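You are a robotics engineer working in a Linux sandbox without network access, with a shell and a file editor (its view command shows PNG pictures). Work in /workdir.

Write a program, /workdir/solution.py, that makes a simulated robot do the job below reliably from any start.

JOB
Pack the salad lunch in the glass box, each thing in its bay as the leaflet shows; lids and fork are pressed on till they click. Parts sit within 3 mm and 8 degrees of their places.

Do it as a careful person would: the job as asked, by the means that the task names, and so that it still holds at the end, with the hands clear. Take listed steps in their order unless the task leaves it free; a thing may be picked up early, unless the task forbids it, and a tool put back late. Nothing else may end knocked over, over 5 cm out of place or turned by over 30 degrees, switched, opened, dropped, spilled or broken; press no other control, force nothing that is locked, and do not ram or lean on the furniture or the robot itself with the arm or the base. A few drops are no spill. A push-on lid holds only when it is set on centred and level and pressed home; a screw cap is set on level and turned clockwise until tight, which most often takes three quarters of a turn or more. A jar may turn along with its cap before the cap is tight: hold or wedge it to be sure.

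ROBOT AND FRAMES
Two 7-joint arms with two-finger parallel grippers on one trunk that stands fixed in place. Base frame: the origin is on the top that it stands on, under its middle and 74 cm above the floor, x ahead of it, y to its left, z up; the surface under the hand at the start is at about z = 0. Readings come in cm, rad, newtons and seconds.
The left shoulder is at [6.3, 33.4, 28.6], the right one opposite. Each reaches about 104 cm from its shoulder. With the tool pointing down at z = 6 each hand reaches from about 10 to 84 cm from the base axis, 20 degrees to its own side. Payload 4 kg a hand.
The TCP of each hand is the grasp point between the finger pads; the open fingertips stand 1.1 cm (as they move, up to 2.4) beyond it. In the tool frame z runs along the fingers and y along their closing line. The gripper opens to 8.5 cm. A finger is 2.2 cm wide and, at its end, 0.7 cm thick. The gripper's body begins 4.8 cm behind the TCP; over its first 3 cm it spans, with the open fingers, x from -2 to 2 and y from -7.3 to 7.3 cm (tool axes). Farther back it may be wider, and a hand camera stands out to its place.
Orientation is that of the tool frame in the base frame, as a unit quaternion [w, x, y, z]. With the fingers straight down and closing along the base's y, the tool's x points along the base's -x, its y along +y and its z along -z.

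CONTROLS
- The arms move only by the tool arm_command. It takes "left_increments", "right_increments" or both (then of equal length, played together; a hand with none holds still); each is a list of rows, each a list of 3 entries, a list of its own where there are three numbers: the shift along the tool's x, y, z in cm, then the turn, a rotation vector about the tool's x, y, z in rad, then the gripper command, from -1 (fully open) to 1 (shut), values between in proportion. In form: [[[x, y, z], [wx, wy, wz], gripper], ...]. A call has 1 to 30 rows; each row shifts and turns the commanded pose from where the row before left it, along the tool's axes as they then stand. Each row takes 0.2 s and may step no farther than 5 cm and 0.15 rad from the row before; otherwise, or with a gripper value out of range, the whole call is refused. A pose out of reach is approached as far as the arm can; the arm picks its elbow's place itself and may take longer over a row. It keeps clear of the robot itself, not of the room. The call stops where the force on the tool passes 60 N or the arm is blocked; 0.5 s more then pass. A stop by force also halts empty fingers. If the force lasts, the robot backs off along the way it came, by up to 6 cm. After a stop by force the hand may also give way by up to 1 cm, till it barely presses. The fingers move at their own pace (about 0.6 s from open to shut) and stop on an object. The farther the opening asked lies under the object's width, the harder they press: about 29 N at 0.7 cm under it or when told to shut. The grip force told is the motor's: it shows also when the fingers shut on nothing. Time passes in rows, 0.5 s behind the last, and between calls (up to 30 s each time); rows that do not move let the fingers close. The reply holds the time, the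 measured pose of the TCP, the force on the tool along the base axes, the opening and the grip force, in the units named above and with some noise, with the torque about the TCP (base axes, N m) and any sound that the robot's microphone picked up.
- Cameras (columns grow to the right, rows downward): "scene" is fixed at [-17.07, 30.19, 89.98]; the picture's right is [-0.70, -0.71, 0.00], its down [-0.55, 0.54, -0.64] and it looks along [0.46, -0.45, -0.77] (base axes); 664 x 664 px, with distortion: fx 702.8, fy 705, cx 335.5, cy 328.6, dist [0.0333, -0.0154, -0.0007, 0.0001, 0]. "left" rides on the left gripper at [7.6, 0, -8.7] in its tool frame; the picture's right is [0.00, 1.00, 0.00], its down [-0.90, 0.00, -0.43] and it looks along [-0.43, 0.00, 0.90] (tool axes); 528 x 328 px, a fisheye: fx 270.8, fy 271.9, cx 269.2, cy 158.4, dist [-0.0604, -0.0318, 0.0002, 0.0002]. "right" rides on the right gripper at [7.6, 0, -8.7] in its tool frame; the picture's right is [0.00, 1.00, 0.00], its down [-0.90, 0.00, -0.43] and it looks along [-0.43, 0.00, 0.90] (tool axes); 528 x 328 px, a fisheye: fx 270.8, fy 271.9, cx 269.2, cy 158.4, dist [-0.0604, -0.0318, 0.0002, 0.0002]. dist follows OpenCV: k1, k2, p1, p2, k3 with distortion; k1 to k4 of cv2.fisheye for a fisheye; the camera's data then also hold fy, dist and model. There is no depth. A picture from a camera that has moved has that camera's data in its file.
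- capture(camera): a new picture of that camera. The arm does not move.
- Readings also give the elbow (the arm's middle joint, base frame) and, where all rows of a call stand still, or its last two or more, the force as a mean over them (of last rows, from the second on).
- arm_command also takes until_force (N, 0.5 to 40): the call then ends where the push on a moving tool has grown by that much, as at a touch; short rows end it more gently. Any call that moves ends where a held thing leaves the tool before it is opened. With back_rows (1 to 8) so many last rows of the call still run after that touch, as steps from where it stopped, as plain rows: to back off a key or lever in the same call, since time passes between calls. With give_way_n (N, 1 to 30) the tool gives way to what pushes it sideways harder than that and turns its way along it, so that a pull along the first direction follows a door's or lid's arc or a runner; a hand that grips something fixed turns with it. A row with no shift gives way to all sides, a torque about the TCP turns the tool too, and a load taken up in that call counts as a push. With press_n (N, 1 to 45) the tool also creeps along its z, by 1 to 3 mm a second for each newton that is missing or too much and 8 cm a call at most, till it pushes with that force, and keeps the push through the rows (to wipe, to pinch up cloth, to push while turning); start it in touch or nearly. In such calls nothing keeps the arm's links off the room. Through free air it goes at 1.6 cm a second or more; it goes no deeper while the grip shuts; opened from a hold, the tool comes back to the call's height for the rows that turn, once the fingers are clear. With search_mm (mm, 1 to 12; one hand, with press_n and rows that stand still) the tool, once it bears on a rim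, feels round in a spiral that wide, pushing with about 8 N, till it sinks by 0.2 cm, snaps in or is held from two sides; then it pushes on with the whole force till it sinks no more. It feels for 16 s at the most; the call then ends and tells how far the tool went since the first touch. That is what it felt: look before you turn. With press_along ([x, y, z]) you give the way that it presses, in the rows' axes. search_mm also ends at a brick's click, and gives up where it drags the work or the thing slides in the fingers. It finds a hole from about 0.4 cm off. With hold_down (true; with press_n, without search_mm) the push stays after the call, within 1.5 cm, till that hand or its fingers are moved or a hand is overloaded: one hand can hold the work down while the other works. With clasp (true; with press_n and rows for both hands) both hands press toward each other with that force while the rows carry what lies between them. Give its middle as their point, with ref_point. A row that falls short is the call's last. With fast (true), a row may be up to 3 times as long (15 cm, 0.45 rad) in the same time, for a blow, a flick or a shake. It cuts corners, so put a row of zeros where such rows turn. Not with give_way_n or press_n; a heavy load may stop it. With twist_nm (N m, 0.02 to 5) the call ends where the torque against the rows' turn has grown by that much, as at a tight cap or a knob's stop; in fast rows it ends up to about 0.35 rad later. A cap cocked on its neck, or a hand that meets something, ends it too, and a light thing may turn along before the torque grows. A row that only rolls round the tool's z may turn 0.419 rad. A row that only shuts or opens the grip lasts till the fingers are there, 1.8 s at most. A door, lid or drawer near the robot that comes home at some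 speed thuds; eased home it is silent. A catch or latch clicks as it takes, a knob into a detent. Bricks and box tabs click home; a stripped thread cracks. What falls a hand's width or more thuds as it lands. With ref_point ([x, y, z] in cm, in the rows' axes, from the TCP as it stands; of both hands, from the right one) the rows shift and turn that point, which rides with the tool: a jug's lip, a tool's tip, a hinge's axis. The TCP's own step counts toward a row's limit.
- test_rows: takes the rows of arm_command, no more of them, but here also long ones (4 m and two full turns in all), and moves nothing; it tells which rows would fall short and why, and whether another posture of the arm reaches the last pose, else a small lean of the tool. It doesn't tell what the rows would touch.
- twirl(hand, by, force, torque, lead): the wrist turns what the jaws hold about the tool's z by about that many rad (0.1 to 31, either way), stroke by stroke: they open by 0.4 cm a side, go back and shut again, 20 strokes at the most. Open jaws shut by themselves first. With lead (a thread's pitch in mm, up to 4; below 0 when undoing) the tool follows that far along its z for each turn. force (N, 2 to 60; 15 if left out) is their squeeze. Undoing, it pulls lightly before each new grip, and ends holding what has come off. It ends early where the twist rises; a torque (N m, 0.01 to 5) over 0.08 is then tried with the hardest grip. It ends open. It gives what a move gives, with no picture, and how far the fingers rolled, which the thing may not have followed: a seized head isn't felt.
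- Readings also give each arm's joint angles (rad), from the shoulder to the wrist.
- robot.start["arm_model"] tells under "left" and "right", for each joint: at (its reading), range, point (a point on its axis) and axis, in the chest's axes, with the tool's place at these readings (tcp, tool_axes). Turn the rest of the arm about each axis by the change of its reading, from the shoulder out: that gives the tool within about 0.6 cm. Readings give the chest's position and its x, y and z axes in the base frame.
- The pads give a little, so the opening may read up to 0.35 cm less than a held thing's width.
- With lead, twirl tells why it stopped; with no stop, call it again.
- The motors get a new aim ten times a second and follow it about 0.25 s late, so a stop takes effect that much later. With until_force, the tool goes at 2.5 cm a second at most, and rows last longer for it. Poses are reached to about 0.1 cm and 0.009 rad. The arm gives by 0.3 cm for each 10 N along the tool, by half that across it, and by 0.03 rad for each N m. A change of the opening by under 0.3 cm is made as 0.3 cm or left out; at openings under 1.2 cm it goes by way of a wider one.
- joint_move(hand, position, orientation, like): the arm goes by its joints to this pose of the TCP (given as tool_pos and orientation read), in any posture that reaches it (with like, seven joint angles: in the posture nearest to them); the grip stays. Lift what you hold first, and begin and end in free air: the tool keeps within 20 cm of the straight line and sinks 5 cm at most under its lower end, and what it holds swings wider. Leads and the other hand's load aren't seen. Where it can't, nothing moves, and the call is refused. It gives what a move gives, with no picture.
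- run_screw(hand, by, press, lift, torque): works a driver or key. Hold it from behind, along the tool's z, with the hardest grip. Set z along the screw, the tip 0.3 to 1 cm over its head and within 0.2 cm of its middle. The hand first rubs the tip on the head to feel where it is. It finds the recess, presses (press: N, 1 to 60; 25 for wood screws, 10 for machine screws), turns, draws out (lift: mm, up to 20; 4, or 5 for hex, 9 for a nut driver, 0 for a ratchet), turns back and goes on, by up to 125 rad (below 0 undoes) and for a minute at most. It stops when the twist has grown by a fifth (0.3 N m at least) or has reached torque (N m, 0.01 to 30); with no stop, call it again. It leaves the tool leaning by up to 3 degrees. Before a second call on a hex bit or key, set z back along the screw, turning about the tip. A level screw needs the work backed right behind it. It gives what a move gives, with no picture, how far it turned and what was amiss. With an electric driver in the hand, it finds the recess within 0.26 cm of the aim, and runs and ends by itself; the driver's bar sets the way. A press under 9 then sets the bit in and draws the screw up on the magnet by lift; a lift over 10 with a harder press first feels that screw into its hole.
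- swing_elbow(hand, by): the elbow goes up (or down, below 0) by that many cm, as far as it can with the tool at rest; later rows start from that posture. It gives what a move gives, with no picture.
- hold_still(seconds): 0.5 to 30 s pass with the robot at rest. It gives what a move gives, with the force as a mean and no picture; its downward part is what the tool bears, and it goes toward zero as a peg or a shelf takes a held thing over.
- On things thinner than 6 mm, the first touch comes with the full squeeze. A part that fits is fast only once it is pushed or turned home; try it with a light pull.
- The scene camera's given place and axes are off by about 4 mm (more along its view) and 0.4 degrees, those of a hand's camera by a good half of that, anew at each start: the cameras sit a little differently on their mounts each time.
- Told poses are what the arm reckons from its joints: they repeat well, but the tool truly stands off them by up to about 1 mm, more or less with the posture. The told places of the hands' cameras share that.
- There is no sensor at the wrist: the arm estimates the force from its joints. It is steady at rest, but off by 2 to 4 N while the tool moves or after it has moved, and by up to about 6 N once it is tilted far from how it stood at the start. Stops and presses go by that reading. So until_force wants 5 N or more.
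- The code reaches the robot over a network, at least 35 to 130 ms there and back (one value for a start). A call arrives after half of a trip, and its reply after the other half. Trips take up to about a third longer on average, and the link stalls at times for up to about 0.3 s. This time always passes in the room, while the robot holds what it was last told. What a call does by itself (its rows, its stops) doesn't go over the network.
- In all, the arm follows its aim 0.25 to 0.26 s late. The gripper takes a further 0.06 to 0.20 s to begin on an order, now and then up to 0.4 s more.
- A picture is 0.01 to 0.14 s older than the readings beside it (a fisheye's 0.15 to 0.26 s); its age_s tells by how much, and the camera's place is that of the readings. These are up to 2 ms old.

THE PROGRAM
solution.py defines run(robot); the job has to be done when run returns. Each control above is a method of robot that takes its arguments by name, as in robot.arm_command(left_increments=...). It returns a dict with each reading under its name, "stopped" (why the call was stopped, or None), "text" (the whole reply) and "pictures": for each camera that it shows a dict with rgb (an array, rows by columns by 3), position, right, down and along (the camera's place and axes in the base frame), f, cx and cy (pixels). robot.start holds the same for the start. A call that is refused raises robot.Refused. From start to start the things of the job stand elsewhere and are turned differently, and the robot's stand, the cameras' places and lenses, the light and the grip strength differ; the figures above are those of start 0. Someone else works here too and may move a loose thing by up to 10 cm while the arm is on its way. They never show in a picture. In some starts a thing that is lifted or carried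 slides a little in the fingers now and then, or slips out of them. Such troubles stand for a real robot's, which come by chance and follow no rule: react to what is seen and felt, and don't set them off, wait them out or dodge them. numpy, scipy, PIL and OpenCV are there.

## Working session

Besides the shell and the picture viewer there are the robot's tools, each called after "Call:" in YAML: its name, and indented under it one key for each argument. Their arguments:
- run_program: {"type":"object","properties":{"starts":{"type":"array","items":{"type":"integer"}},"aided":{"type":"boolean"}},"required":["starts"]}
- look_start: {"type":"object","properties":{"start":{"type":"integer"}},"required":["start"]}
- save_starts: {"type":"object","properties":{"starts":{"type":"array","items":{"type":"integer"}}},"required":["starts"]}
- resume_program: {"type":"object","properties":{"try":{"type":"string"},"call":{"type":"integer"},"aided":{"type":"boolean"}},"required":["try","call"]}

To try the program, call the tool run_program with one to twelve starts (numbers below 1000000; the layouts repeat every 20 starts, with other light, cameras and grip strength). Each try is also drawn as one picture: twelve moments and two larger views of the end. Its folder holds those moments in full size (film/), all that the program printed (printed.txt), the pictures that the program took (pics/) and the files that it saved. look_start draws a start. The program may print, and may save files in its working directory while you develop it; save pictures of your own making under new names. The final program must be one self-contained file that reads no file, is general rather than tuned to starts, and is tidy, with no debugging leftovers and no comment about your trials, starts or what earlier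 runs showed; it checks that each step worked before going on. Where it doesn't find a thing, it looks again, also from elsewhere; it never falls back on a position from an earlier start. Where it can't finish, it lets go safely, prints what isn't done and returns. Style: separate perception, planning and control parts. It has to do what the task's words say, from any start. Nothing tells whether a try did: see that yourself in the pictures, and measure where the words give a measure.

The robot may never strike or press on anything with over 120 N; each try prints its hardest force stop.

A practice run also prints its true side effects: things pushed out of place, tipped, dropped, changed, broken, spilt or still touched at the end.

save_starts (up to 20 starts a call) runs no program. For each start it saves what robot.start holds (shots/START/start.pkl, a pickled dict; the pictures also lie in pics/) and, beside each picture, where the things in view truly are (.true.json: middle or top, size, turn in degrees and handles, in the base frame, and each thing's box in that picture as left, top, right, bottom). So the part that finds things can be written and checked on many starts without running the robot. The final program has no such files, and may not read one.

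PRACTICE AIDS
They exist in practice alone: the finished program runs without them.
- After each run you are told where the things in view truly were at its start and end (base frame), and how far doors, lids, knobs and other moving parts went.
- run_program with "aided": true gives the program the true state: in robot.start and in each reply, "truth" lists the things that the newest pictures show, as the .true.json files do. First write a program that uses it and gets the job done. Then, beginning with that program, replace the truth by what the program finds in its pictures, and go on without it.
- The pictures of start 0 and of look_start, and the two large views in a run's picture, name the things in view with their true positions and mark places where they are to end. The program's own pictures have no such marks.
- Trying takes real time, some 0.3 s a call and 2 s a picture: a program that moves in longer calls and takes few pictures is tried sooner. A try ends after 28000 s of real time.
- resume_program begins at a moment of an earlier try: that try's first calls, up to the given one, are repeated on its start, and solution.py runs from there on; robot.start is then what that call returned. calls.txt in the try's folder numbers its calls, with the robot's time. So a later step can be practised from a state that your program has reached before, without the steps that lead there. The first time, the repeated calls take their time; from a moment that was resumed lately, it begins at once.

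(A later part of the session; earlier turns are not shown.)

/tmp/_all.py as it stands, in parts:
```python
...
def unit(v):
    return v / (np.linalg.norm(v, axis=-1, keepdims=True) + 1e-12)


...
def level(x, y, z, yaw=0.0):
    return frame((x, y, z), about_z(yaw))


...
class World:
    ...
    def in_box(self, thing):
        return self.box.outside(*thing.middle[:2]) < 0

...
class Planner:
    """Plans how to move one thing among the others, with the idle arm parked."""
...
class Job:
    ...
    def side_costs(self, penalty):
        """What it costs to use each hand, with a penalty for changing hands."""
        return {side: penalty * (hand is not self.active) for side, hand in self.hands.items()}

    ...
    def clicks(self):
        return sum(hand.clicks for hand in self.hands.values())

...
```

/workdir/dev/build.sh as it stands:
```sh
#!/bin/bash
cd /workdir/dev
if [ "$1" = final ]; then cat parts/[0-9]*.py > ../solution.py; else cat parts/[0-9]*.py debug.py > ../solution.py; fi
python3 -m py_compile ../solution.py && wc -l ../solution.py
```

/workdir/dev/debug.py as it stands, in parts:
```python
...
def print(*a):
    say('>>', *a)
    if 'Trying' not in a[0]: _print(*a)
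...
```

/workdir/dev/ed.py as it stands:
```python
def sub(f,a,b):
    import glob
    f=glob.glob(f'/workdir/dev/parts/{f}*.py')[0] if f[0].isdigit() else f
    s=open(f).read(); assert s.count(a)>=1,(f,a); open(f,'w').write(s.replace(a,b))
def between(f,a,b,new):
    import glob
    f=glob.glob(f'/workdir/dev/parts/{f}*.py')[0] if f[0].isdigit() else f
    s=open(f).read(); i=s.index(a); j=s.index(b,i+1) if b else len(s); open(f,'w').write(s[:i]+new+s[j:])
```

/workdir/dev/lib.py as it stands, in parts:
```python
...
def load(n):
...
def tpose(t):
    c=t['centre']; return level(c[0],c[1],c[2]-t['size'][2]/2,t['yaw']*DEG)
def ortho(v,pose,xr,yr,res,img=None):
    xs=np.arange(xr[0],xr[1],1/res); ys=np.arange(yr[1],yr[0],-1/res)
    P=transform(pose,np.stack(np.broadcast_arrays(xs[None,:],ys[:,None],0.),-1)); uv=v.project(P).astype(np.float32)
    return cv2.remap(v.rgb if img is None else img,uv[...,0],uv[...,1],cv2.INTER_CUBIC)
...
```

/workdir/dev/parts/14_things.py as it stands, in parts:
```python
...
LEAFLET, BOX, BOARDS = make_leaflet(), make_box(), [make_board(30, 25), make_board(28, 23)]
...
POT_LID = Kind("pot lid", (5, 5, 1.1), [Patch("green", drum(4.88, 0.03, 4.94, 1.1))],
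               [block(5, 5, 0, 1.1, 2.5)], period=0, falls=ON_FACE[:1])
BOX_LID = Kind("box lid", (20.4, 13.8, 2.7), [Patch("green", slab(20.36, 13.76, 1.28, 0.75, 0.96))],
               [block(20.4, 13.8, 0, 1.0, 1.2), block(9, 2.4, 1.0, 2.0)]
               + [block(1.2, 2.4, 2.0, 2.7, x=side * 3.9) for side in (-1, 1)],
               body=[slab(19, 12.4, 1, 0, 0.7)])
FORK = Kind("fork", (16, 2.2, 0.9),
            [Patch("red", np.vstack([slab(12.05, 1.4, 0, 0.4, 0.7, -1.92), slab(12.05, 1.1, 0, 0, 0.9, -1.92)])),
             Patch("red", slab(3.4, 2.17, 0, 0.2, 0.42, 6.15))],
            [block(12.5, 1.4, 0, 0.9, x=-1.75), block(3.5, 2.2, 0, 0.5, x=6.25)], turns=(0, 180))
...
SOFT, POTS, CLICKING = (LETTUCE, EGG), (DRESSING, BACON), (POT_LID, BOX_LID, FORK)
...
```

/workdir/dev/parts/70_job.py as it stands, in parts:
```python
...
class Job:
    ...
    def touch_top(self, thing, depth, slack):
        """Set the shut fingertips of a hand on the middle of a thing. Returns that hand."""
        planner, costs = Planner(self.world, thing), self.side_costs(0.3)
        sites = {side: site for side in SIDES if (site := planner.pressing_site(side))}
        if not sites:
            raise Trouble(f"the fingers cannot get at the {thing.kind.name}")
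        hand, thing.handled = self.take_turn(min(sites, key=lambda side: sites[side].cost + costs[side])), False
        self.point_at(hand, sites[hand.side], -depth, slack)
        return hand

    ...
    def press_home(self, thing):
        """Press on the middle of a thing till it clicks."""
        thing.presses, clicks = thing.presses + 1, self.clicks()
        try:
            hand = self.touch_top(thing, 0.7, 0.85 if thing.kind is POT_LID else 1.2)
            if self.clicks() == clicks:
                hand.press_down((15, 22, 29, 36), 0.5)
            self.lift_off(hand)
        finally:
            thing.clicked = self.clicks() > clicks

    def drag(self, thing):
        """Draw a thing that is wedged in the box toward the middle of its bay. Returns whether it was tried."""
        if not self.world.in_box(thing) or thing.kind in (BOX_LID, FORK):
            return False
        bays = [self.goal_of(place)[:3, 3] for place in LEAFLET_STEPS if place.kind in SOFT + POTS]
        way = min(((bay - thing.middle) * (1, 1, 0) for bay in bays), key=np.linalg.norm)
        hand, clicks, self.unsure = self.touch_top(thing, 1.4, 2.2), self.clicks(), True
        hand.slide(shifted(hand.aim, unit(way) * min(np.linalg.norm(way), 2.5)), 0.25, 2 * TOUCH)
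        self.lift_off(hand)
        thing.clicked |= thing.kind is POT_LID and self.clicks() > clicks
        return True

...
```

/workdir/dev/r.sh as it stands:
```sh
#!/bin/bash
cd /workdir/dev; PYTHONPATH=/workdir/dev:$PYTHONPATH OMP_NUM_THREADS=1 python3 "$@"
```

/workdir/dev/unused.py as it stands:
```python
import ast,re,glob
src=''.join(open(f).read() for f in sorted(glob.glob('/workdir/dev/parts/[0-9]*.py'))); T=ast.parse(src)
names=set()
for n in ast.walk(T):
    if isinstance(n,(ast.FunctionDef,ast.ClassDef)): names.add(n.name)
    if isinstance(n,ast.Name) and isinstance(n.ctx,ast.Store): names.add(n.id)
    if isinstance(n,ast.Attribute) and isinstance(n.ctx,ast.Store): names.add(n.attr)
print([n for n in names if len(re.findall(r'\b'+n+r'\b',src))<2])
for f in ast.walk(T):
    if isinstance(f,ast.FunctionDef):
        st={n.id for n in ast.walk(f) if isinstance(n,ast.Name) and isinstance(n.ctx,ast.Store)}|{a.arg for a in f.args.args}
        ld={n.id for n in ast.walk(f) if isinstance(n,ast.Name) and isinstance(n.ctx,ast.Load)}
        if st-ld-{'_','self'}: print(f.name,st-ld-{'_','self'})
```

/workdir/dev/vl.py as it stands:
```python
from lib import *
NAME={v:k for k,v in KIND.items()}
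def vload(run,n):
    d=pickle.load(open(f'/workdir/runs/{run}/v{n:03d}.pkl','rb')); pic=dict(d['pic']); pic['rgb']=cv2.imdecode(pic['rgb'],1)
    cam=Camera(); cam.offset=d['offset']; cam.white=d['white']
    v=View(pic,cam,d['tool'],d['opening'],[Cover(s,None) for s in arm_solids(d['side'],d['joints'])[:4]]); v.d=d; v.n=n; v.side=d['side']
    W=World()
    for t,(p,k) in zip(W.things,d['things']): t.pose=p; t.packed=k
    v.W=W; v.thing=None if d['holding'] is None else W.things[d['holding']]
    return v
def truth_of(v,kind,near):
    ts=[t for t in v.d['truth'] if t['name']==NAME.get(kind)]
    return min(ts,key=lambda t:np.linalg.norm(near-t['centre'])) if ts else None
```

Call:
run_program:
  starts: [0,2,3,5,6,8,11,14]
  aided: true

```text
start 0: the program ran to its end; ended at 2557 s after 926 calls; force stops 0; side effects: none; picture: runs/040_start0/film.png
truly, at the start (base frame, cm): glass lunch box middle [29.4, -9.6, 3.2], turned 170.0 degrees; long divider middle [34.8, 28.0, 3.6], turned 1.0 degrees; short divider middle [34.9, 22.7, 3.6], turned 1.0 degrees; short divider middle [34.9, 17.4, 3.6], turned 1.0 degrees; lettuce chunk middle [37.0, 7.8, 3.1], turned 16.0 degrees; boiled egg half middle [29.4, 4.4, 2.3], turned 101.0 degrees; dressing pot middle [22.6, -25.6, 2.9], turned -91.0 degrees; bacon pot middle [22.5, -33.1, 2.9], turned -91.0 degrees; pot lid middle [19.9, -41.8, 1.8], turned -26.0 degrees; pot lid middle [29.9, -32.5, 1.8], turned 86.0 degrees; lunch box lid middle [38.6, -48.5, 2.6], turned -147.0 degrees; travel fork middle [24.5, 22.2, 1.7], turned -87.0 degrees; lunch leaflet middle [58.3, -11.8, 13.3], turned -89.0 degrees; prep board middle [31.3, -37.7, 0.6], turned -91.0 degrees; prep board middle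 [32.9, 17.5, 1.1], turned -89.0 degrees
truly, at the end (base frame, cm): glass lunch box middle [29.4, -9.6, 3.2], turned 170.0 degrees; long divider middle [29.5, -9.6, 3.1], turned 80.0 degrees; short divider middle [34.3, -10.4, 3.1], turned -11.0 degrees; short divider middle [24.7, -8.7, 3.1], turned -10.0 degrees; lettuce chunk middle [25.3, -5.6, 2.6], turned -10.0 degrees; boiled egg half middle [26.1, -11.9, 1.8], turned -9.0 degrees; dressing pot middle [34.7, -7.2, 2.4], turned -43.0 degrees; bacon pot middle [33.7, -13.6, 2.4], turned -76.0 degrees; pot lid middle [23.3, -11.9, 2.6], turned 88.0 degrees; pot lid middle [34.7, -7.2, 3.9], turned -52.0 degrees; lunch box lid middle [38.6, -48.5, 2.6], turned -147.0 degrees; travel fork middle [24.4, 22.2, 1.7], turned -87.0 degrees; prep board middle [31.3, -37.7, 0.6], turned -91.0 degrees
Giving up, since it slipped out. Not packed: pot lid.

start 2: the program ran to its end; ended at 1645 s after 588 calls; force stops 0; side effects: none; picture: runs/040_start2/film.png
truly, at the start (base frame, cm): glass lunch box middle [28.9, 10.5, 3.2], turned -90.0 degrees; long divider middle [33.9, 49.1, 3.6], turned 2.0 degrees; short divider middle [34.1, 43.8, 3.6], turned 2.0 degrees; short divider middle [34.4, 38.5, 3.6], turned 2.0 degrees; lettuce chunk middle [39.4, 27.3, 3.1], turned 83.0 degrees; boiled egg half middle [29.1, 25.9, 2.3], turned -133.0 degrees; dressing pot middle [37.0, -3.7, 2.9], turned 81.0 degrees; bacon pot middle [26.9, -9.2, 2.9], turned -116.0 degrees; pot lid middle [8.4, -16.3, 0.6], turned 154.0 degrees; pot lid middle [28.9, -18.9, 1.8], turned -164.0 degrees; lunch box lid middle [42.9, -26.1, 2.4], turned 92.0 degrees; travel fork middle [23.8, 43.0, 1.7],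 turned -86.0 degrees; prep board middle [32.4, 38.5, 1.1], turned -88.0 degrees; lunch leaflet middle [59.0, 13.9, 13.3], turned -93.0 degrees; prep board middle [32.9, -18.0, 0.6], turned -93.0 degrees
truly, at the end (base frame, cm): glass lunch box middle [28.9, 10.5, 3.2], turned -90.0 degrees; long divider middle [28.9, 10.5, 3.1], turned 0.0 degrees; short divider middle [29.0, 5.7, 3.1], turned -90.0 degrees; short divider middle [29.0, 15.3, 3.1], turned -90.0 degrees; lettuce chunk middle [32.3, 15.3, 2.6], turned -91.0 degrees; boiled egg half middle [25.7, 15.3, 1.8], turned -90.0 degrees; dressing pot middle [32.2, 5.7, 2.4], turned -5.0 degrees; bacon pot middle [25.7, 5.7, 2.4], turned -100.0 degrees; pot lid middle [8.4, -16.3, 0.6], turned 154.0 degrees; pot lid middle [26.2, 9.1, 3.2], turned 1.0 degrees; lunch box lid middle [42.9, -26.1, 2.4], turned 92.0 degrees; travel fork middle [23.7, 43.0, 1.7], turned -86.0 degrees; prep board middle [32.4, 38.6, 1.1], turned -88.0 degrees
Giving up, since the fingers cannot get at the pot lid. Not packed: pot lid, pot lid.

start 3: the program ran to its end; ended at 1319 s after 600 calls; force stops 0; side effects: none; picture: runs/040_start3/film.png
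truly, at the start (base frame, cm): glass lunch box middle [28.4, 4.7, 3.2], turned -162.0 degrees; long divider middle [30.6, 46.3, 3.6], turned -8.0 degrees; short divider middle [29.9, 41.0, 3.6], turned -8.0 degrees; short divider middle [29.2, 35.8, 3.6], turned -8.0 degrees; lettuce chunk middle [37.0, 26.7, 3.1], turned -44.0 degrees; boiled egg half middle [22.8, 23.4, 2.3], turned -3.0 degrees; dressing pot middle [18.1, -11.0, 2.9], turned -90.0 degrees; bacon pot middle [20.0, -26.6, 2.9], turned -1.0 degrees; pot lid middle [8.1, -23.4, 0.6], turned -155.0 degrees; pot lid middle [18.1, -34.6, 1.8], turned -90.0 degrees; lunch box lid middle [31.7, -23.0, 2.6], turned -90.0 degrees; travel fork middle [19.5, 42.0, 1.7], turned -95.0 degrees; lunch leaflet middle [54.4, 4.9, 13.3], turned -90.0 degrees; prep board middle [26.9, -23.0, 0.6], turned -90.0 degrees; prep board middle [27.3, 36.1, 1.1], turned -98.0 degrees
truly, at the end (base frame, cm): glass lunch box middle [28.4, 4.7, 3.2], turned -162.0 degrees; long divider middle [28.4, 4.7, 3.1], turned -72.0 degrees; short divider middle [23.8, 3.2, 3.1], turned 18.0 degrees; short divider middle [33.0, 6.2, 3.1], turned 18.0 degrees; lettuce chunk middle [34.0, 3.1, 2.6], turned -163.0 degrees; boiled egg half middle [32.0, 9.2, 1.8], turned -161.0 degrees; dressing pot middle [24.7, 0.1, 2.4], turned 21.0 degrees; bacon pot middle [22.8, 6.2, 2.4], turned 38.0 degrees; pot lid middle [24.7, 0.1, 3.9], turned -121.0 degrees; pot lid middle [22.8, 6.2, 3.9], turned -176.0 degrees; lunch box lid middle [31.7, -23.0, 2.6], turned -90.0 degrees; travel fork middle [19.5, 42.0, 1.7], turned -95.0 degrees; prep board middle [27.3, 36.1, 1.1], turned -98.0 degrees
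The lunch is packed.

start 5: the program ran to its end; ended at 1346 s after 622 calls; force stops 0; side effects: none; picture: runs/040_start5/film.png
truly, at the start (base frame, cm): glass lunch box middle [29.5, 5.1, 3.2], turned -180.0 degrees; long divider middle [31.7, 40.6, 3.6], turned -8.0 degrees; short divider middle [30.9, 35.4, 3.6], turned -8.0 degrees; short divider middle [30.2, 30.1, 3.6], turned -8.0 degrees; lettuce chunk middle [26.7, 24.7, 3.1], turned 179.0 degrees; boiled egg half middle [18.7, 21.4, 2.3], turned 98.0 degrees; dressing pot middle [18.1, -11.0, 2.9], turned -90.0 degrees; bacon pot middle [18.1, -18.5, 2.9], turned -90.0 degrees; pot lid middle [18.1, -26.4, 1.8], turned -90.0 degrees; pot lid middle [18.1, -34.6, 1.8], turned -90.0 degrees; lunch box lid middle [34.5, -31.0, 2.6], turned 12.0 degrees; travel fork middle [20.6, 36.5, 1.7], turned -96.0 degrees; lunch leaflet middle [54.0, 2.8, 13.3], turned -89.0 degrees; prep board middle [26.9, -23.0, 0.6], turned -90.0 degrees; prep board middle [28.2, 30.5, 1.1], turned -98.0 degrees
truly, at the end (base frame, cm): glass lunch box middle [29.5, 5.1, 3.2], turned -180.0 degrees; long divider middle [29.5, 5.1, 3.1], turned -90.0 degrees; short divider middle [24.6, 5.0, 3.1], turned 0.0 degrees; short divider middle [34.4, 5.1, 3.1], turned 0.0 degrees; lettuce chunk middle [34.4, 1.9, 2.6], turned 180.0 degrees; boiled egg half middle [34.3, 8.3, 1.8], turned -180.0 degrees; pot lid middle [24.7, 2.0, 3.9], turned -75.0 degrees; pot lid middle [24.7, 8.2, 3.9], turned 112.0 degrees; lunch box lid middle [34.5, -31.0, 2.6], turned 12.0 degrees; travel fork middle [20.6, 36.5, 1.7], turned -96.0 degrees
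The lunch is packed.

start 6: the program ran to its end; ended at 1601 s after 704 calls; force stops 0; side effects: none; picture: runs/040_start6/film.png
truly, at the start (base frame, cm): glass lunch box middle [27.1, -0.2, 3.2], turned -93.0 degrees; long divider middle [36.8, 39.5, 3.6], turned -5.0 degrees; short divider middle [36.3, 34.2, 3.6], turned -5.0 degrees; short divider middle [35.8, 29.0, 3.6], turned -5.0 degrees; lettuce chunk middle [42.8, 12.8, 2.7], turned -173.0 degrees; boiled egg half middle [38.8, 22.0, 2.3], turned -103.0 degrees; dressing pot middle [23.1, -16.0, 2.9], turned -90.0 degrees; bacon pot middle [23.1, -23.5, 2.9], turned -90.0 degrees; pot lid middle [18.8, -30.7, 1.5], turned -59.0 degrees; pot lid middle [23.1, -39.6, 1.8], turned -90.0 degrees; lunch box lid middle [36.7, -28.0, 2.6], turned -90.0 degrees; travel fork middle [25.9, 34.8, 1.7], turned -93.0 degrees; lunch leaflet middle [58.8, -3.1, 13.3], turned -90.0 degrees; prep board middle [31.9, -28.0, 0.6], turned -90.0 degrees; prep board middle [33.9, 29.2, 1.1], turned -95.0 degrees
truly, at the end (base frame, cm): glass lunch box middle [27.1, -0.2, 3.2], turned -93.0 degrees; long divider middle [27.1, -0.2, 3.1], turned 177.0 degrees; short divider middle [26.8, -5.1, 3.1], turned -93.0 degrees; short divider middle [27.3, 4.7, 3.1], turned -93.0 degrees; lettuce chunk middle [30.5, 4.4, 2.6], turned -94.0 degrees; boiled egg half middle [24.2, 4.9, 1.8], turned -90.0 degrees; bacon pot middle [23.5, -5.0, 2.4], turned -104.0 degrees; pot lid middle [30.0, -5.2, 3.9], turned -160.0 degrees; pot lid middle [23.5, -5.0, 3.9], turned -32.0 degrees; lunch box lid middle [36.6, -28.0, 2.6], turned -90.0 degrees; travel fork middle [25.9, 34.8, 1.7], turned -93.0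 degrees
The lunch is packed.

start 8: the program ran to its end; ended at 1543 s after 693 calls; force stops 0; side effects: none; picture: runs/040_start8/film.png
truly, at the start (base frame, cm): glass lunch box middle [23.5, 13.3, 3.2], turned -10.0 degrees; long divider middle [33.9, 48.5, 3.6], turned 0.0 degrees; short divider middle [33.9, 43.2, 3.6], turned 0.0 degrees; short divider middle [33.9, 37.9, 3.6], turned 0.0 degrees; lettuce chunk middle [44.5, 34.1, 2.8], turned -20.0 degrees; boiled egg half middle [29.7, 30.2, 2.3], turned 86.0 degrees; dressing pot middle [42.7, -1.3, 2.3], turned -23.0 degrees; bacon pot middle [31.9, -8.2, 2.9], turned 160.0 degrees; pot lid middle [23.3, -18.3, 1.8], turned -97.0 degrees; pot lid middle [22.7, -28.9, 1.8], turned -93.0 degrees; lunch box lid middle [42.4, -21.6, 2.6], turned -180.0 degrees; travel fork middle [23.5, 42.8, 1.7], turned -88.0 degrees; lunch leaflet middle [58.5, 8.3, 13.3], turned -90.0 degrees; prep board middle [31.9, 38.0, 1.1], turned -90.0 degrees; prep board middle [32.1, -17.8, 0.6], turned -93.0 degrees
truly, at the end (base frame, cm): glass lunch box middle [23.4, 13.3, 3.2], turned -10.0 degrees; long divider middle [23.5, 13.4, 3.1], turned -100.0 degrees; short divider middle [28.2, 12.5, 3.1], turned -10.0 degrees; short divider middle [18.7, 14.2, 3.1], turned -10.0 degrees; lettuce chunk middle [19.3, 17.2, 2.6], turned -11.0 degrees; boiled egg half middle [18.2, 11.1, 1.8], turned -10.0 degrees; dressing pot middle [28.8, 15.7, 2.4], turned -136.0 degrees; bacon pot middle [27.6, 9.4, 2.4], turned -52.0 degrees; pot lid middle [28.8, 15.7, 3.9], turned 98.0 degrees; pot lid middle [27.6, 9.4, 3.9], turned -13.0 degrees; lunch box lid middle [42.4, -21.6, 2.6], turned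 -180.0 degrees; travel fork middle [23.5, 42.8, 1.7], turned -88.0 degrees; prep board middle [31.9, 38.0, 1.1], turned -90.0 degrees
The lunch is packed.

start 11: the program ran to its end; ended at 1517 s after 705 calls; force stops 0; side effects: none; picture: runs/040_start11/film.png
truly, at the start (base frame, cm): glass lunch box middle [32.8, 11.0, 3.2], turned 13.0 degrees; long divider middle [33.9, 48.5, 3.6], turned 0.0 degrees; short divider middle [33.9, 43.2, 3.6], turned 0.0 degrees; short divider middle [33.9, 37.9, 3.6], turned 0.0 degrees; lettuce chunk middle [45.1, 31.7, 2.7], turned 164.0 degrees; boiled egg half middle [29.9, 32.2, 2.3], turned 163.0 degrees; dressing pot middle [23.1, -6.0, 2.9], turned -90.0 degrees; bacon pot middle [33.1, 0.4, 2.1], turned -27.0 degrees; pot lid middle [15.4, -20.5, 0.6], turned 102.0 degrees; pot lid middle [23.1, -29.6, 1.8], turned -90.0 degrees; lunch box lid middle [43.5, -23.1, 2.6], turned -158.0 degrees; travel fork middle [22.8, 47.5, 1.7], turned -78.0 degrees; lunch leaflet middle [60.0, 11.6, 13.3], turned -89.0 degrees; prep board middle [31.9, 38.0, 1.1], turned -90.0 degrees; prep board middle [31.9, -18.0, 0.6], turned -90.0 degrees
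truly, at the end (base frame, cm): glass lunch box middle [32.8, 11.0, 3.2], turned 13.0 degrees; long divider middle [32.9, 11.0, 3.1], turned -77.0 degrees; short divider middle [28.1, 9.9, 3.1], turned 13.0 degrees; short divider middle [37.6, 12.1, 3.1], turned 13.0 degrees; lettuce chunk middle [38.3, 9.1, 2.6], turned -167.0 degrees; boiled egg half middle [36.9, 15.2, 1.8], turned -167.0 degrees; dressing pot middle [29.0, 6.8, 2.4], turned -9.0 degrees; bacon pot middle [27.5, 13.0, 2.4], turned -68.0 degrees; pot lid middle [29.0, 6.8, 3.9], turned -22.0 degrees; pot lid middle [27.5, 13.0, 3.9], turned 76.0 degrees; lunch box lid middle [43.5, -23.1, 2.6], turned -158.0 degrees; travel fork middle [22.8, 47.5, 1.7], turned -78.0 degrees; prep board middle [31.9, 38.0, 1.1], turned -90.0 degrees
The lunch is packed.

start 14: the program ran to its end; ended at 2148 s after 924 calls; force stops 0; side effects: none; picture: runs/040_start14/film.png
truly, at the start (base frame, cm): glass lunch box middle [30.4, 4.5, 3.2], turned 1.0 degrees; long divider middle [28.9, 43.5, 3.6], turned 0.0 degrees; short divider middle [28.9, 38.2, 3.6], turned 0.0 degrees; short divider middle [28.9, 32.9, 3.6], turned 0.0 degrees; lettuce chunk middle [31.7, 19.9, 3.1], turned 124.0 degrees; boiled egg half middle [21.7, 24.6, 2.3], turned -15.0 degrees; dressing pot middle [25.2, -4.9, 2.1], turned 9.0 degrees; bacon pot middle [18.1, -18.5, 2.9], turned -90.0 degrees; pot lid middle [-0.4, -22.3, 0.6], turned 91.0 degrees; pot lid middle [19.0, -29.0, 1.8], turned 157.0 degrees; lunch box lid middle [31.7, -23.0, 2.6], turned -90.0 degrees; travel fork middle [18.5, 37.8, 1.7], turned -88.0 degrees; lunch leaflet middle [53.4, 7.6, 13.3], turned -88.0 degrees; prep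 board middle [26.9, -23.0, 0.6], turned -90.0 degrees; prep board middle [26.9, 33.0, 1.1], turned -90.0 degrees
truly, at the end (base frame, cm): glass lunch box middle [30.4, 4.5, 3.2], turned 1.0 degrees; long divider middle [30.4, 4.5, 3.1], turned -89.0 degrees; short divider middle [25.5, 4.5, 3.1], turned 1.0 degrees; short divider middle [35.2, 4.6, 3.1], turned 1.0 degrees; lettuce chunk middle [35.3, 1.4, 2.6], turned -180.0 degrees; boiled egg half middle [35.0, 7.7, 1.8], turned -179.0 degrees; dressing pot middle [25.5, 1.2, 2.4], turned -43.0 degrees; bacon pot middle [25.4, 7.6, 2.4], turned -143.0 degrees; pot lid middle [25.4, 7.6, 3.9], turned -145.0 degrees; pot lid middle [25.5, 1.2, 3.9], turned 155.0 degrees; lunch box lid middle [31.7, -23.0, 2.6], turned -90.0 degrees; travel fork middle [18.5, 37.8, 1.7], turned -88.0 degrees; prep board middle [26.9, 33.0, 1.1], turned -90.0 degrees
The lunch is packed.
```

```bash
cd /workdir/runs; grep -c INJECTED 040_*/log.txt; grep -c "DRAG.*True" 040_*/log.txt; for s in 0 2; do echo == $s; awk '/INJECTED/{f=1} f' 040_start$s/log.txt | grep -v "^#[0-9]*     touch" | cut -c1-170 | head -48; done
```

```text
040_start0/log.txt:2
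040_start11/log.txt:2
040_start14/log.txt:2
040_start2/log.txt:1
040_start3/log.txt:1
040_start5/log.txt:2
040_start6/log.txt:2
040_start8/log.txt:2
040_start0/log.txt:19
040_start11/log.txt:0
040_start14/log.txt:1
040_start2/log.txt:0
040_start3/log.txt:0
040_start5/log.txt:0
040_start6/log.txt:0
040_start8/log.txt:0
== 0
#361 INJECTED drop of pot lid [26.9  -2.84 14.29]
#361 >> Trying again, since it slipped out.
#372 search pot lid True [66, 67, 68] [24.03 -5.73  4.93] err [ 0.03  0.07 -0.17] y0 t10/0
#379 measure pot lid True [69, 70] (0.67, 70) [24.05 -5.76  5.11] err [0.05 0.04 0.01] y0 t10/0
#385 measure pot lid False [69, 70, 71, 72] (0.58, 138) [24.05 -5.76  5.11] err [0.05 0.04 0.01] y0 t10/0
#385 search pot lid True [72] [24.14 -3.91  3.17] err [ 0.14  1.89 -1.93] y0 t90/0
#385 >> Trying again, since the pot lid is not where it was.
#385 plan pot lid None 9.8s
#392 measure pot lid True [73, 74] (0.64, 80) [24.05 -5.78  5.09] err [ 0.05  0.02 -0.01] y0 t2/0
#392 plan pot lid None 11.3s
#392 PUSH None 0.5s
#399 DRAG pot lid True
#399 plan pot lid None 11.8s
#406 measure pot lid True [75, 76] (0.57, 46) [24.06 -5.73  5.04] err [ 0.06  0.17 -0.06] y-0 t5/0
#406 plan pot lid right  w4.9 stage [34.   8.   1.2] t0 cost 1.2+2.0+0.0 lean 28/24 open 5.8/5.6 13.5s
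#414   grip True 4.91 28.5 last look 77 (0.3, 18) err [ 0.06  0.17 -0.06] y-0 t5/0
#420   follow glass box True [78] (0.3, 18) err [ 0.08  0.07 -0.05] y-0 t0/0
#424   let go off [-0.    0.04  0.14] 4.91 28.5
#434 measure lettuce True [79, 80] (0.44, 142) [25.3  -5.48  2.6 ] err [0.1  0.12 0.  ] y-1 t0/0
#441 measure egg True [81, 82] (0.83, 169) [ 24.22 -11.75   1.8 ] err [0.12 0.05 0.  ] y-1 t0/0
#448 measure dressing pot True [83, 84] (0.8, 194) [34.79 -7.21  2.4 ] err [0.09 0.09 0.  ] y-0 t0/0
#455 measure bacon pot True [85, 86] (0.71, 194) [ 33.71 -13.45   2.4 ] err [0.01 0.15 0.  ] y-0 t0/0
#462 measure pot lid True [87, 88] (0.77, 110) [34.18  8.01  1.75] err [ 0.08  0.11 -0.05] y-0 t0/0
#462 plan pot lid right  w4.9 final cost 0.0+0.0+0.8 lean 0/0 open 6.9/5.6 3.1s
#470   grip True 4.91 28.5 last look 89 (0.74, 80) err [ 0.03  0.06 -0.05] y-0 t0/0
#476   follow glass box True [90] (0.54, 194) err [ 0.08  0.05 -0.05] y-0 t0/0
#479   let go off [-0.07  0.02  0.1 ] 4.91 29.0
#489 measure pot lid True [91, 92] (0.78, 70) [34.78 -7.17  3.85] err [ 0.08  0.03 -0.15] y-0 t0/0
#495   ! arm_command heard: snap
#495   press None [34.86 -7.09  6.76]
#504 measure pot lid True [93, 94] (0.68, 45) [34.8  -7.17  3.85] err [ 0.1   0.03 -0.05] y-0 t0/0
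#511 measure pot lid True [95, 96] (0.74, 108) [ 20.01 -41.73   1.75] err [ 0.11  0.07 -0.05] y-0 t0/0
#511 plan pot lid right  w4.9 stage [ 34.  -28.    1.2] t0 cost 0.7+0.2+0.0 lean 16/16 open 6.9/5.6 3.2s
#519   grip True 4.97 28.2 last look 97 (0.77, 78) err [ 0.11  0.04 -0.05] y-0 t0/0
#525   follow glass box True [98] (0.77, 78) err [ 0.09  0.09 -0.05] y-0 t0/0
#528   let go off [0.04 0.07 0.03] 4.97 28.8
#538 measure pot lid True [99, 100] (0.78, 110) [ 34.07 -27.92   1.75] err [ 0.07  0.08 -0.05] y-0 t0/0
#538 plan pot lid right  w4.9 final cost 0.4+0.0+0.8 lean 8/8 open 6.9/5.6 5.3s
#546   grip True 4.91 29.6 last look 101 (0.81, 79) err [ 0.11  0.08 -0.05] y-0 t0/0
#551   ! arm_command heard: thud
#553 INJECTED drop of pot lid [20.68 -7.84 16.83]
#553 >> Trying again, since it slipped out.
#564 search pot lid True [102, 103, 104] [ 21.66 -11.77   2.62] err [ 0.06  0.13 -0.08] y-0 t42/41
#564 plan pot lid None 7.6s
#571 measure pot lid True [105, 106] (0.8, 83) [ 21.66 -11.79   2.51] err [ 0.06  0.11 -0.19] y-0 t40/41
#577 measure pot lid True [105, 106, 107, 108] (0.78, 148) [ 21.68 -11.78   2.65] err [ 0.08  0.12 -0.05] y-0 t41/41
#577 plan pot lid None 6.8s
#577 PUSH None 0.8s
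== 2
#328 INJECTED drop of pot lid [26.39 13.44 17.86]
#328 >> Trying again, since it slipped out.
#339 search pot lid True [62, 63, 64] [26.28  9.11  3.14] err [ 0.08  0.01 -0.06] y-0 t77/104
#339 plan pot lid None 13.2s
#346 measure pot lid True [65, 66] (0.72, 40) [26.24  9.11  3.09] err [ 0.04  0.01 -0.11] y-0 t77/104
#352 measure pot lid True [65, 66, 67, 68] (0.75, 48) [26.25  9.13  3.24] err [0.05 0.03 0.04] y-0 t103/104
#352 plan pot lid None 11.0s
#352 PUSH None 0.7s
#352 >> Trying again, since the fingers cannot get at the pot lid.
#352 plan pot lid None 10.4s
#359 measure pot lid True [69, 70] (0.71, 41) [26.27  9.13  3.4 ] err [0.07 0.03 0.2 ] y-0 t77/104
#365 measure pot lid True [69, 70, 71, 72] (0.69, 56) [26.25  9.14  3.34] err [0.05 0.04 0.14] y-0 t77/104
#365 plan pot lid None 10.3s
#365 PUSH None 0.6s
#365 >> Trying again, since the fingers cannot get at the pot lid.
#365 plan pot lid None 9.8s
#372 measure pot lid True [73, 74] (0.72, 38) [26.26  9.1   3.03] err [ 0.06  0.   -0.17] y-0 t103/104
#378 measure pot lid True [73, 74, 75, 76] (0.76, 46) [26.25  9.14  3.22] err [0.05 0.04 0.02] y0 t104/104
#378 plan pot lid None 10.2s
#378 PUSH None 0.7s
#378 >> Trying again, since the fingers cannot get at the pot lid.
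#378 plan pot lid None 11.3s
#385 measure pot lid True [77, 78] (0.7, 40) [26.23  9.14  3.27] err [0.03 0.04 0.07] y-0 t76/104
#391 measure pot lid True [77, 78, 79, 80] (0.7, 55) [26.27  9.14  3.38] err [0.07 0.04 0.18] y0 t76/104
#391 plan pot lid None 11.6s
#391 PUSH None 0.8s
#391 >> Trying again, since the fingers cannot get at the pot lid.
#391 plan pot lid None 11.6s
#398 measure pot lid True [81, 82] (0.71, 37) [26.25  9.12  3.28] err [0.05 0.02 0.08] y0 t104/104
#404 measure pot lid True [81, 82, 83, 84] (0.73, 47) [26.28  9.1   3.15] err [ 0.08 -0.   -0.05] y0 t104/104
#404 plan pot lid None 12.6s
#404 PUSH None 0.8s
#404 >> Trying again, since the fingers cannot get at the pot lid.
#404 plan pot lid None 12.5s
#411 measure pot lid True [85, 86] (0.71, 41) [26.23  9.15  3.27] err [0.03 0.05 0.07] y-0 t76/104
#417 measure pot lid True [85, 86, 87, 88] (0.7, 55) [26.25  9.15  3.32] err [0.05 0.05 0.12] y0 t77/104
#417 plan pot lid None 12.6s
#417 PUSH None 0.8s
#417 >> Trying again, since the fingers cannot get at the pot lid.
#417 plan pot lid None 12.4s
#424 measure pot lid True [89, 90] (0.73, 37) [26.26  9.14  3.28] err [0.06 0.04 0.08] y-0 t103/104
#430 measure pot lid True [89, 90, 91, 92] (0.75, 46) [26.27  9.13  3.11] err [ 0.07  0.03 -0.09] y-0 t103/104
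#430 plan pot lid None 12.0s
#430 PUSH None 0.8s
#430 >> Trying again, since the fingers cannot get at the pot lid.
#430 plan pot lid None 11.5s
#437 measure pot lid True [93, 94] (0.68, 40) [26.25  9.15  3.34] err [0.05 0.05 0.14] y-0 t76/104
#443 measure pot lid True [93, 94, 95, 96] (0.71, 56) [26.26  9.14  3.34] err [0.06 0.04 0.14] y-0 t77/104
```

```bash
cd /workdir/dev; cat > /tmp/e.py <<'E'
from ed import *
sub('70','''        planner, costs = Planner(self.world, thing), self.side_costs(0.3)
        sites =''','''        planner, costs, thing.presses = Planner(self.world, thing), self.side_costs(0.3), thing.presses + 1
        sites =''')
sub('70','''        thing.presses, clicks = thing.presses + 1, self.clicks()
''','''        clicks = self.clicks()
''')
sub('70','''        """Draw a thing that is wedged in the box toward the middle of its bay. Returns whether it was tried."""
        if not self.world.in_box(thing) or thing.kind in (BOX_LID, FORK):''','''        """Draw a pot or its lid, if wedged in the box, toward the middle of its bay. Returns whether it was tried."""
        if thing.kind not in (*POTS, POT_LID) or not self.world.in_box(thing) or thing.presses > 2:''')
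E
python3 - < /tmp/e.py; awk 'length>120' parts/*.py; python3 unused.py; ./build.sh; ls /workdir /workdir/start0 /workdir/start0/pics /workdir/looks 2>/dev/null | head -60
```

```text
[]
2374 ../solution.py
/workdir:
__pycache__
dev
pics
runs
shots
solution.py
start0
tab.py

/workdir/start0:
pics

/workdir/start0/pics:
000_left.json
000_left.png
000_right.json
000_right.png
000_scene.json
000_scene.png
```

View /workdir/start0/pics/000_scene.png

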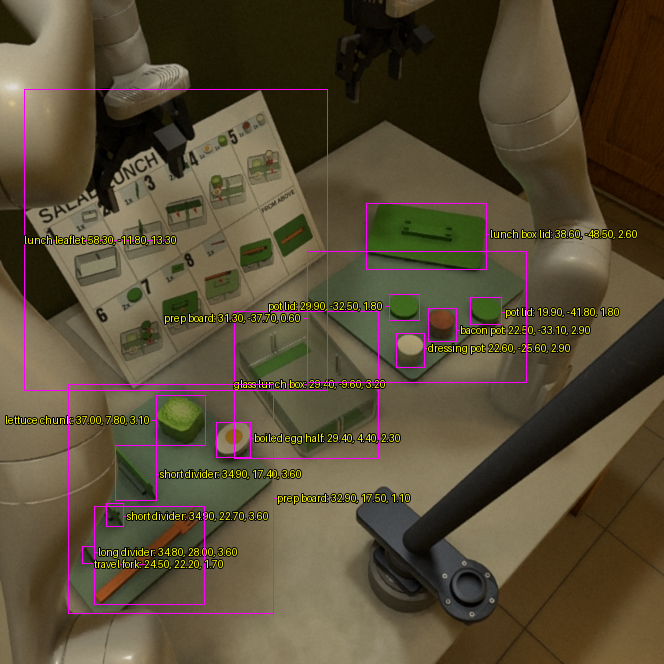

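```bash
cd /workdir; python3 - <<'E'
import json,glob
for s in range(20):
    f=glob.glob(f'shots/{s}/pics/*scene*.true.json')
    if not f: print(s,None); continue
    d=json.load(open(f[0])); 
    ts=d if isinstance(d,list) else d.get('things',d)
    for t in ts:
        if t['name']=='glass lunch box': print(s,t)
E
```

```text
0 {'name': 'glass lunch box', 'centre': [29.4, -9.6, 3.2], 'size': [20.0, 13.4, 6.3], 'yaw': 170.0, 'tilt': 0, 'foot_top_z': [0.0, 6.3], 'box': [234, 311, 378, 458]}
1 {'name': 'glass lunch box', 'centre': [28.2, -1.8, 3.2], 'size': [20.0, 13.4, 6.3], 'yaw': -170.0, 'tilt': 0, 'foot_top_z': [0.0, 6.3], 'box': [276, 319, 386, 408]}
2 {'name': 'glass lunch box', 'centre': [28.9, 10.5, 3.2], 'size': [20.0, 13.4, 6.3], 'yaw': -90.0, 'tilt': 0, 'foot_top_z': [0.0, 6.3], 'box': [238, 257, 391, 402]}
3 {'name': 'glass lunch box', 'centre': [28.4, 4.7, 3.2], 'size': [20.0, 13.4, 6.3], 'yaw': -162.0, 'tilt': 0, 'foot_top_z': [0.0, 6.3], 'box': [269, 243, 398, 373]}
4 {'name': 'glass lunch box', 'centre': [23.2, 6.8, 3.2], 'size': [20.0, 13.4, 6.3], 'yaw': -166.0, 'tilt': 0, 'foot_top_z': [0.0, 6.3], 'box': [296, 340, 371, 410]}
5 {'name': 'glass lunch box', 'centre': [29.5, 5.1, 3.2], 'size': [20.0, 13.4, 6.3], 'yaw': -180.0, 'tilt': 0, 'foot_top_z': [0.0, 6.3], 'box': [252, 327, 340, 414]}
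6 {'name': 'glass lunch box', 'centre': [27.1, -0.2, 3.2], 'size': [20.0, 13.4, 6.3], 'yaw': -93.0, 'tilt': 0, 'foot_top_z': [0.0, 6.3], 'box': [297, 311, 373, 384]}
7 {'name': 'glass lunch box', 'centre': [29.1, -9.4, 3.2], 'size': [20.0, 13.4, 6.3], 'yaw': 9.0, 'tilt': 0, 'foot_top_z': [0.0, 6.3], 'box': [258, 253, 389, 361]}
8 {'name': 'glass lunch box', 'centre': [23.5, 13.3, 3.2], 'size': [20.0, 13.4, 6.3], 'yaw': -10.0, 'tilt': 0, 'foot_top_z': [0.0, 6.3], 'box': [273, 325, 321, 393]}
9 {'name': 'glass lunch box', 'centre': [29.4, -8.2, 3.2], 'size': [20.0, 13.4, 6.3], 'yaw': -171.0, 'tilt': 0, 'foot_top_z': [0.0, 6.3], 'box': [243, 331, 358, 420]}
10 {'name': 'glass lunch box', 'centre': [32.4, 0.4, 3.2], 'size': [20.0, 13.4, 6.3], 'yaw': 7.0, 'tilt': 0, 'foot_top_z': [0.0, 6.3], 'box': [274, 320, 390, 395]}
11 {'name': 'glass lunch box', 'centre': [32.8, 11.0, 3.2], 'size': [20.0, 13.4, 6.3], 'yaw': 13.0, 'tilt': 0, 'foot_top_z': [0.0, 6.3], 'box': [274, 221, 396, 347]}
12 {'name': 'glass lunch box', 'centre': [22.8, 12.9, 3.2], 'size': [20.0, 13.4, 6.3], 'yaw': -178.0, 'tilt': 0, 'foot_top_z': [0.0, 6.3], 'box': [239, 241, 369, 365]}
13 {'name': 'glass lunch box', 'centre': [26.0, -4.4, 3.2], 'size': [20.0, 13.4, 6.3], 'yaw': 0.0, 'tilt': 0, 'foot_top_z': [0.0, 6.3], 'box': [268, 325, 361, 412]}
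14 {'name': 'glass lunch box', 'centre': [30.4, 4.5, 3.2], 'size': [20.0, 13.4, 6.3], 'yaw': 1.0, 'tilt': 0, 'foot_top_z': [0.0, 6.3], 'box': [252, 312, 341, 358]}
15 {'name': 'glass lunch box', 'centre': [29.0, 11.1, 3.2], 'size': [20.0, 13.4, 6.3], 'yaw': -98.0, 'tilt': 0, 'foot_top_z': [0.0, 6.3], 'box': [272, 331, 319, 393]}
16 {'name': 'glass lunch box', 'centre': [23.9, 3.2, 3.2], 'size': [20.0, 13.4, 6.3], 'yaw': 9.0, 'tilt': 0, 'foot_top_z': [0.0, 6.3], 'box': [253, 301, 369, 401]}
17 {'name': 'glass lunch box', 'centre': [27.7, 9.9, 3.2], 'size': [20.0, 13.4, 6.3], 'yaw': -86.0, 'tilt': 0, 'foot_top_z': [0.0, 6.3], 'box': [269, 242, 384, 369]}
18 {'name': 'glass lunch box', 'centre': [25.3, 4.9, 3.2], 'size': [20.0, 13.4, 6.3], 'yaw': -142.0, 'tilt': 0, 'foot_top_z': [0.0, 6.3], 'box': [251, 252, 345, 373]}
19 {'name': 'glass lunch box', 'centre': [26.8, 2.2, 3.2], 'size': [20.0, 13.4, 6.3], 'yaw': 179.0, 'tilt': 0, 'foot_top_z': [0.0, 6.3], 'box': [286, 292, 399, 363]}
```

```bash
cd /workdir/dev; cat > t36.py <<'E'
from vl import *
ims=[]
for run in ('040_start0','040_start8','040_start5','040_start14'):
    vs=[vload(run,n) for n in range(7,17)]
    vs=[v for v in vs if truth_of(v,BOX,np.zeros(3))]
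    tr=truth_of(vs[0],BOX,np.zeros(3)); P=tpose(tr)
    vs=sorted(vs,key=lambda v:-unit(v.eye-P[:3,3])[2])[:2]
    for v in vs:
        im=ortho(v,P@level(0,0,3,0),(-13,13),(-9.5,9.5),18); im=np.clip(im.astype(float)*(150/im.mean()),0,255).astype(np.uint8); ims.append(im)
rows=[np.hstack(ims[i:i+2]) for i in range(0,8,2)]
cv2.imwrite('/tmp/o.png',np.vstack(rows)[...,::-1])
E
./r.sh t36.py
```

```text
(no output)
```

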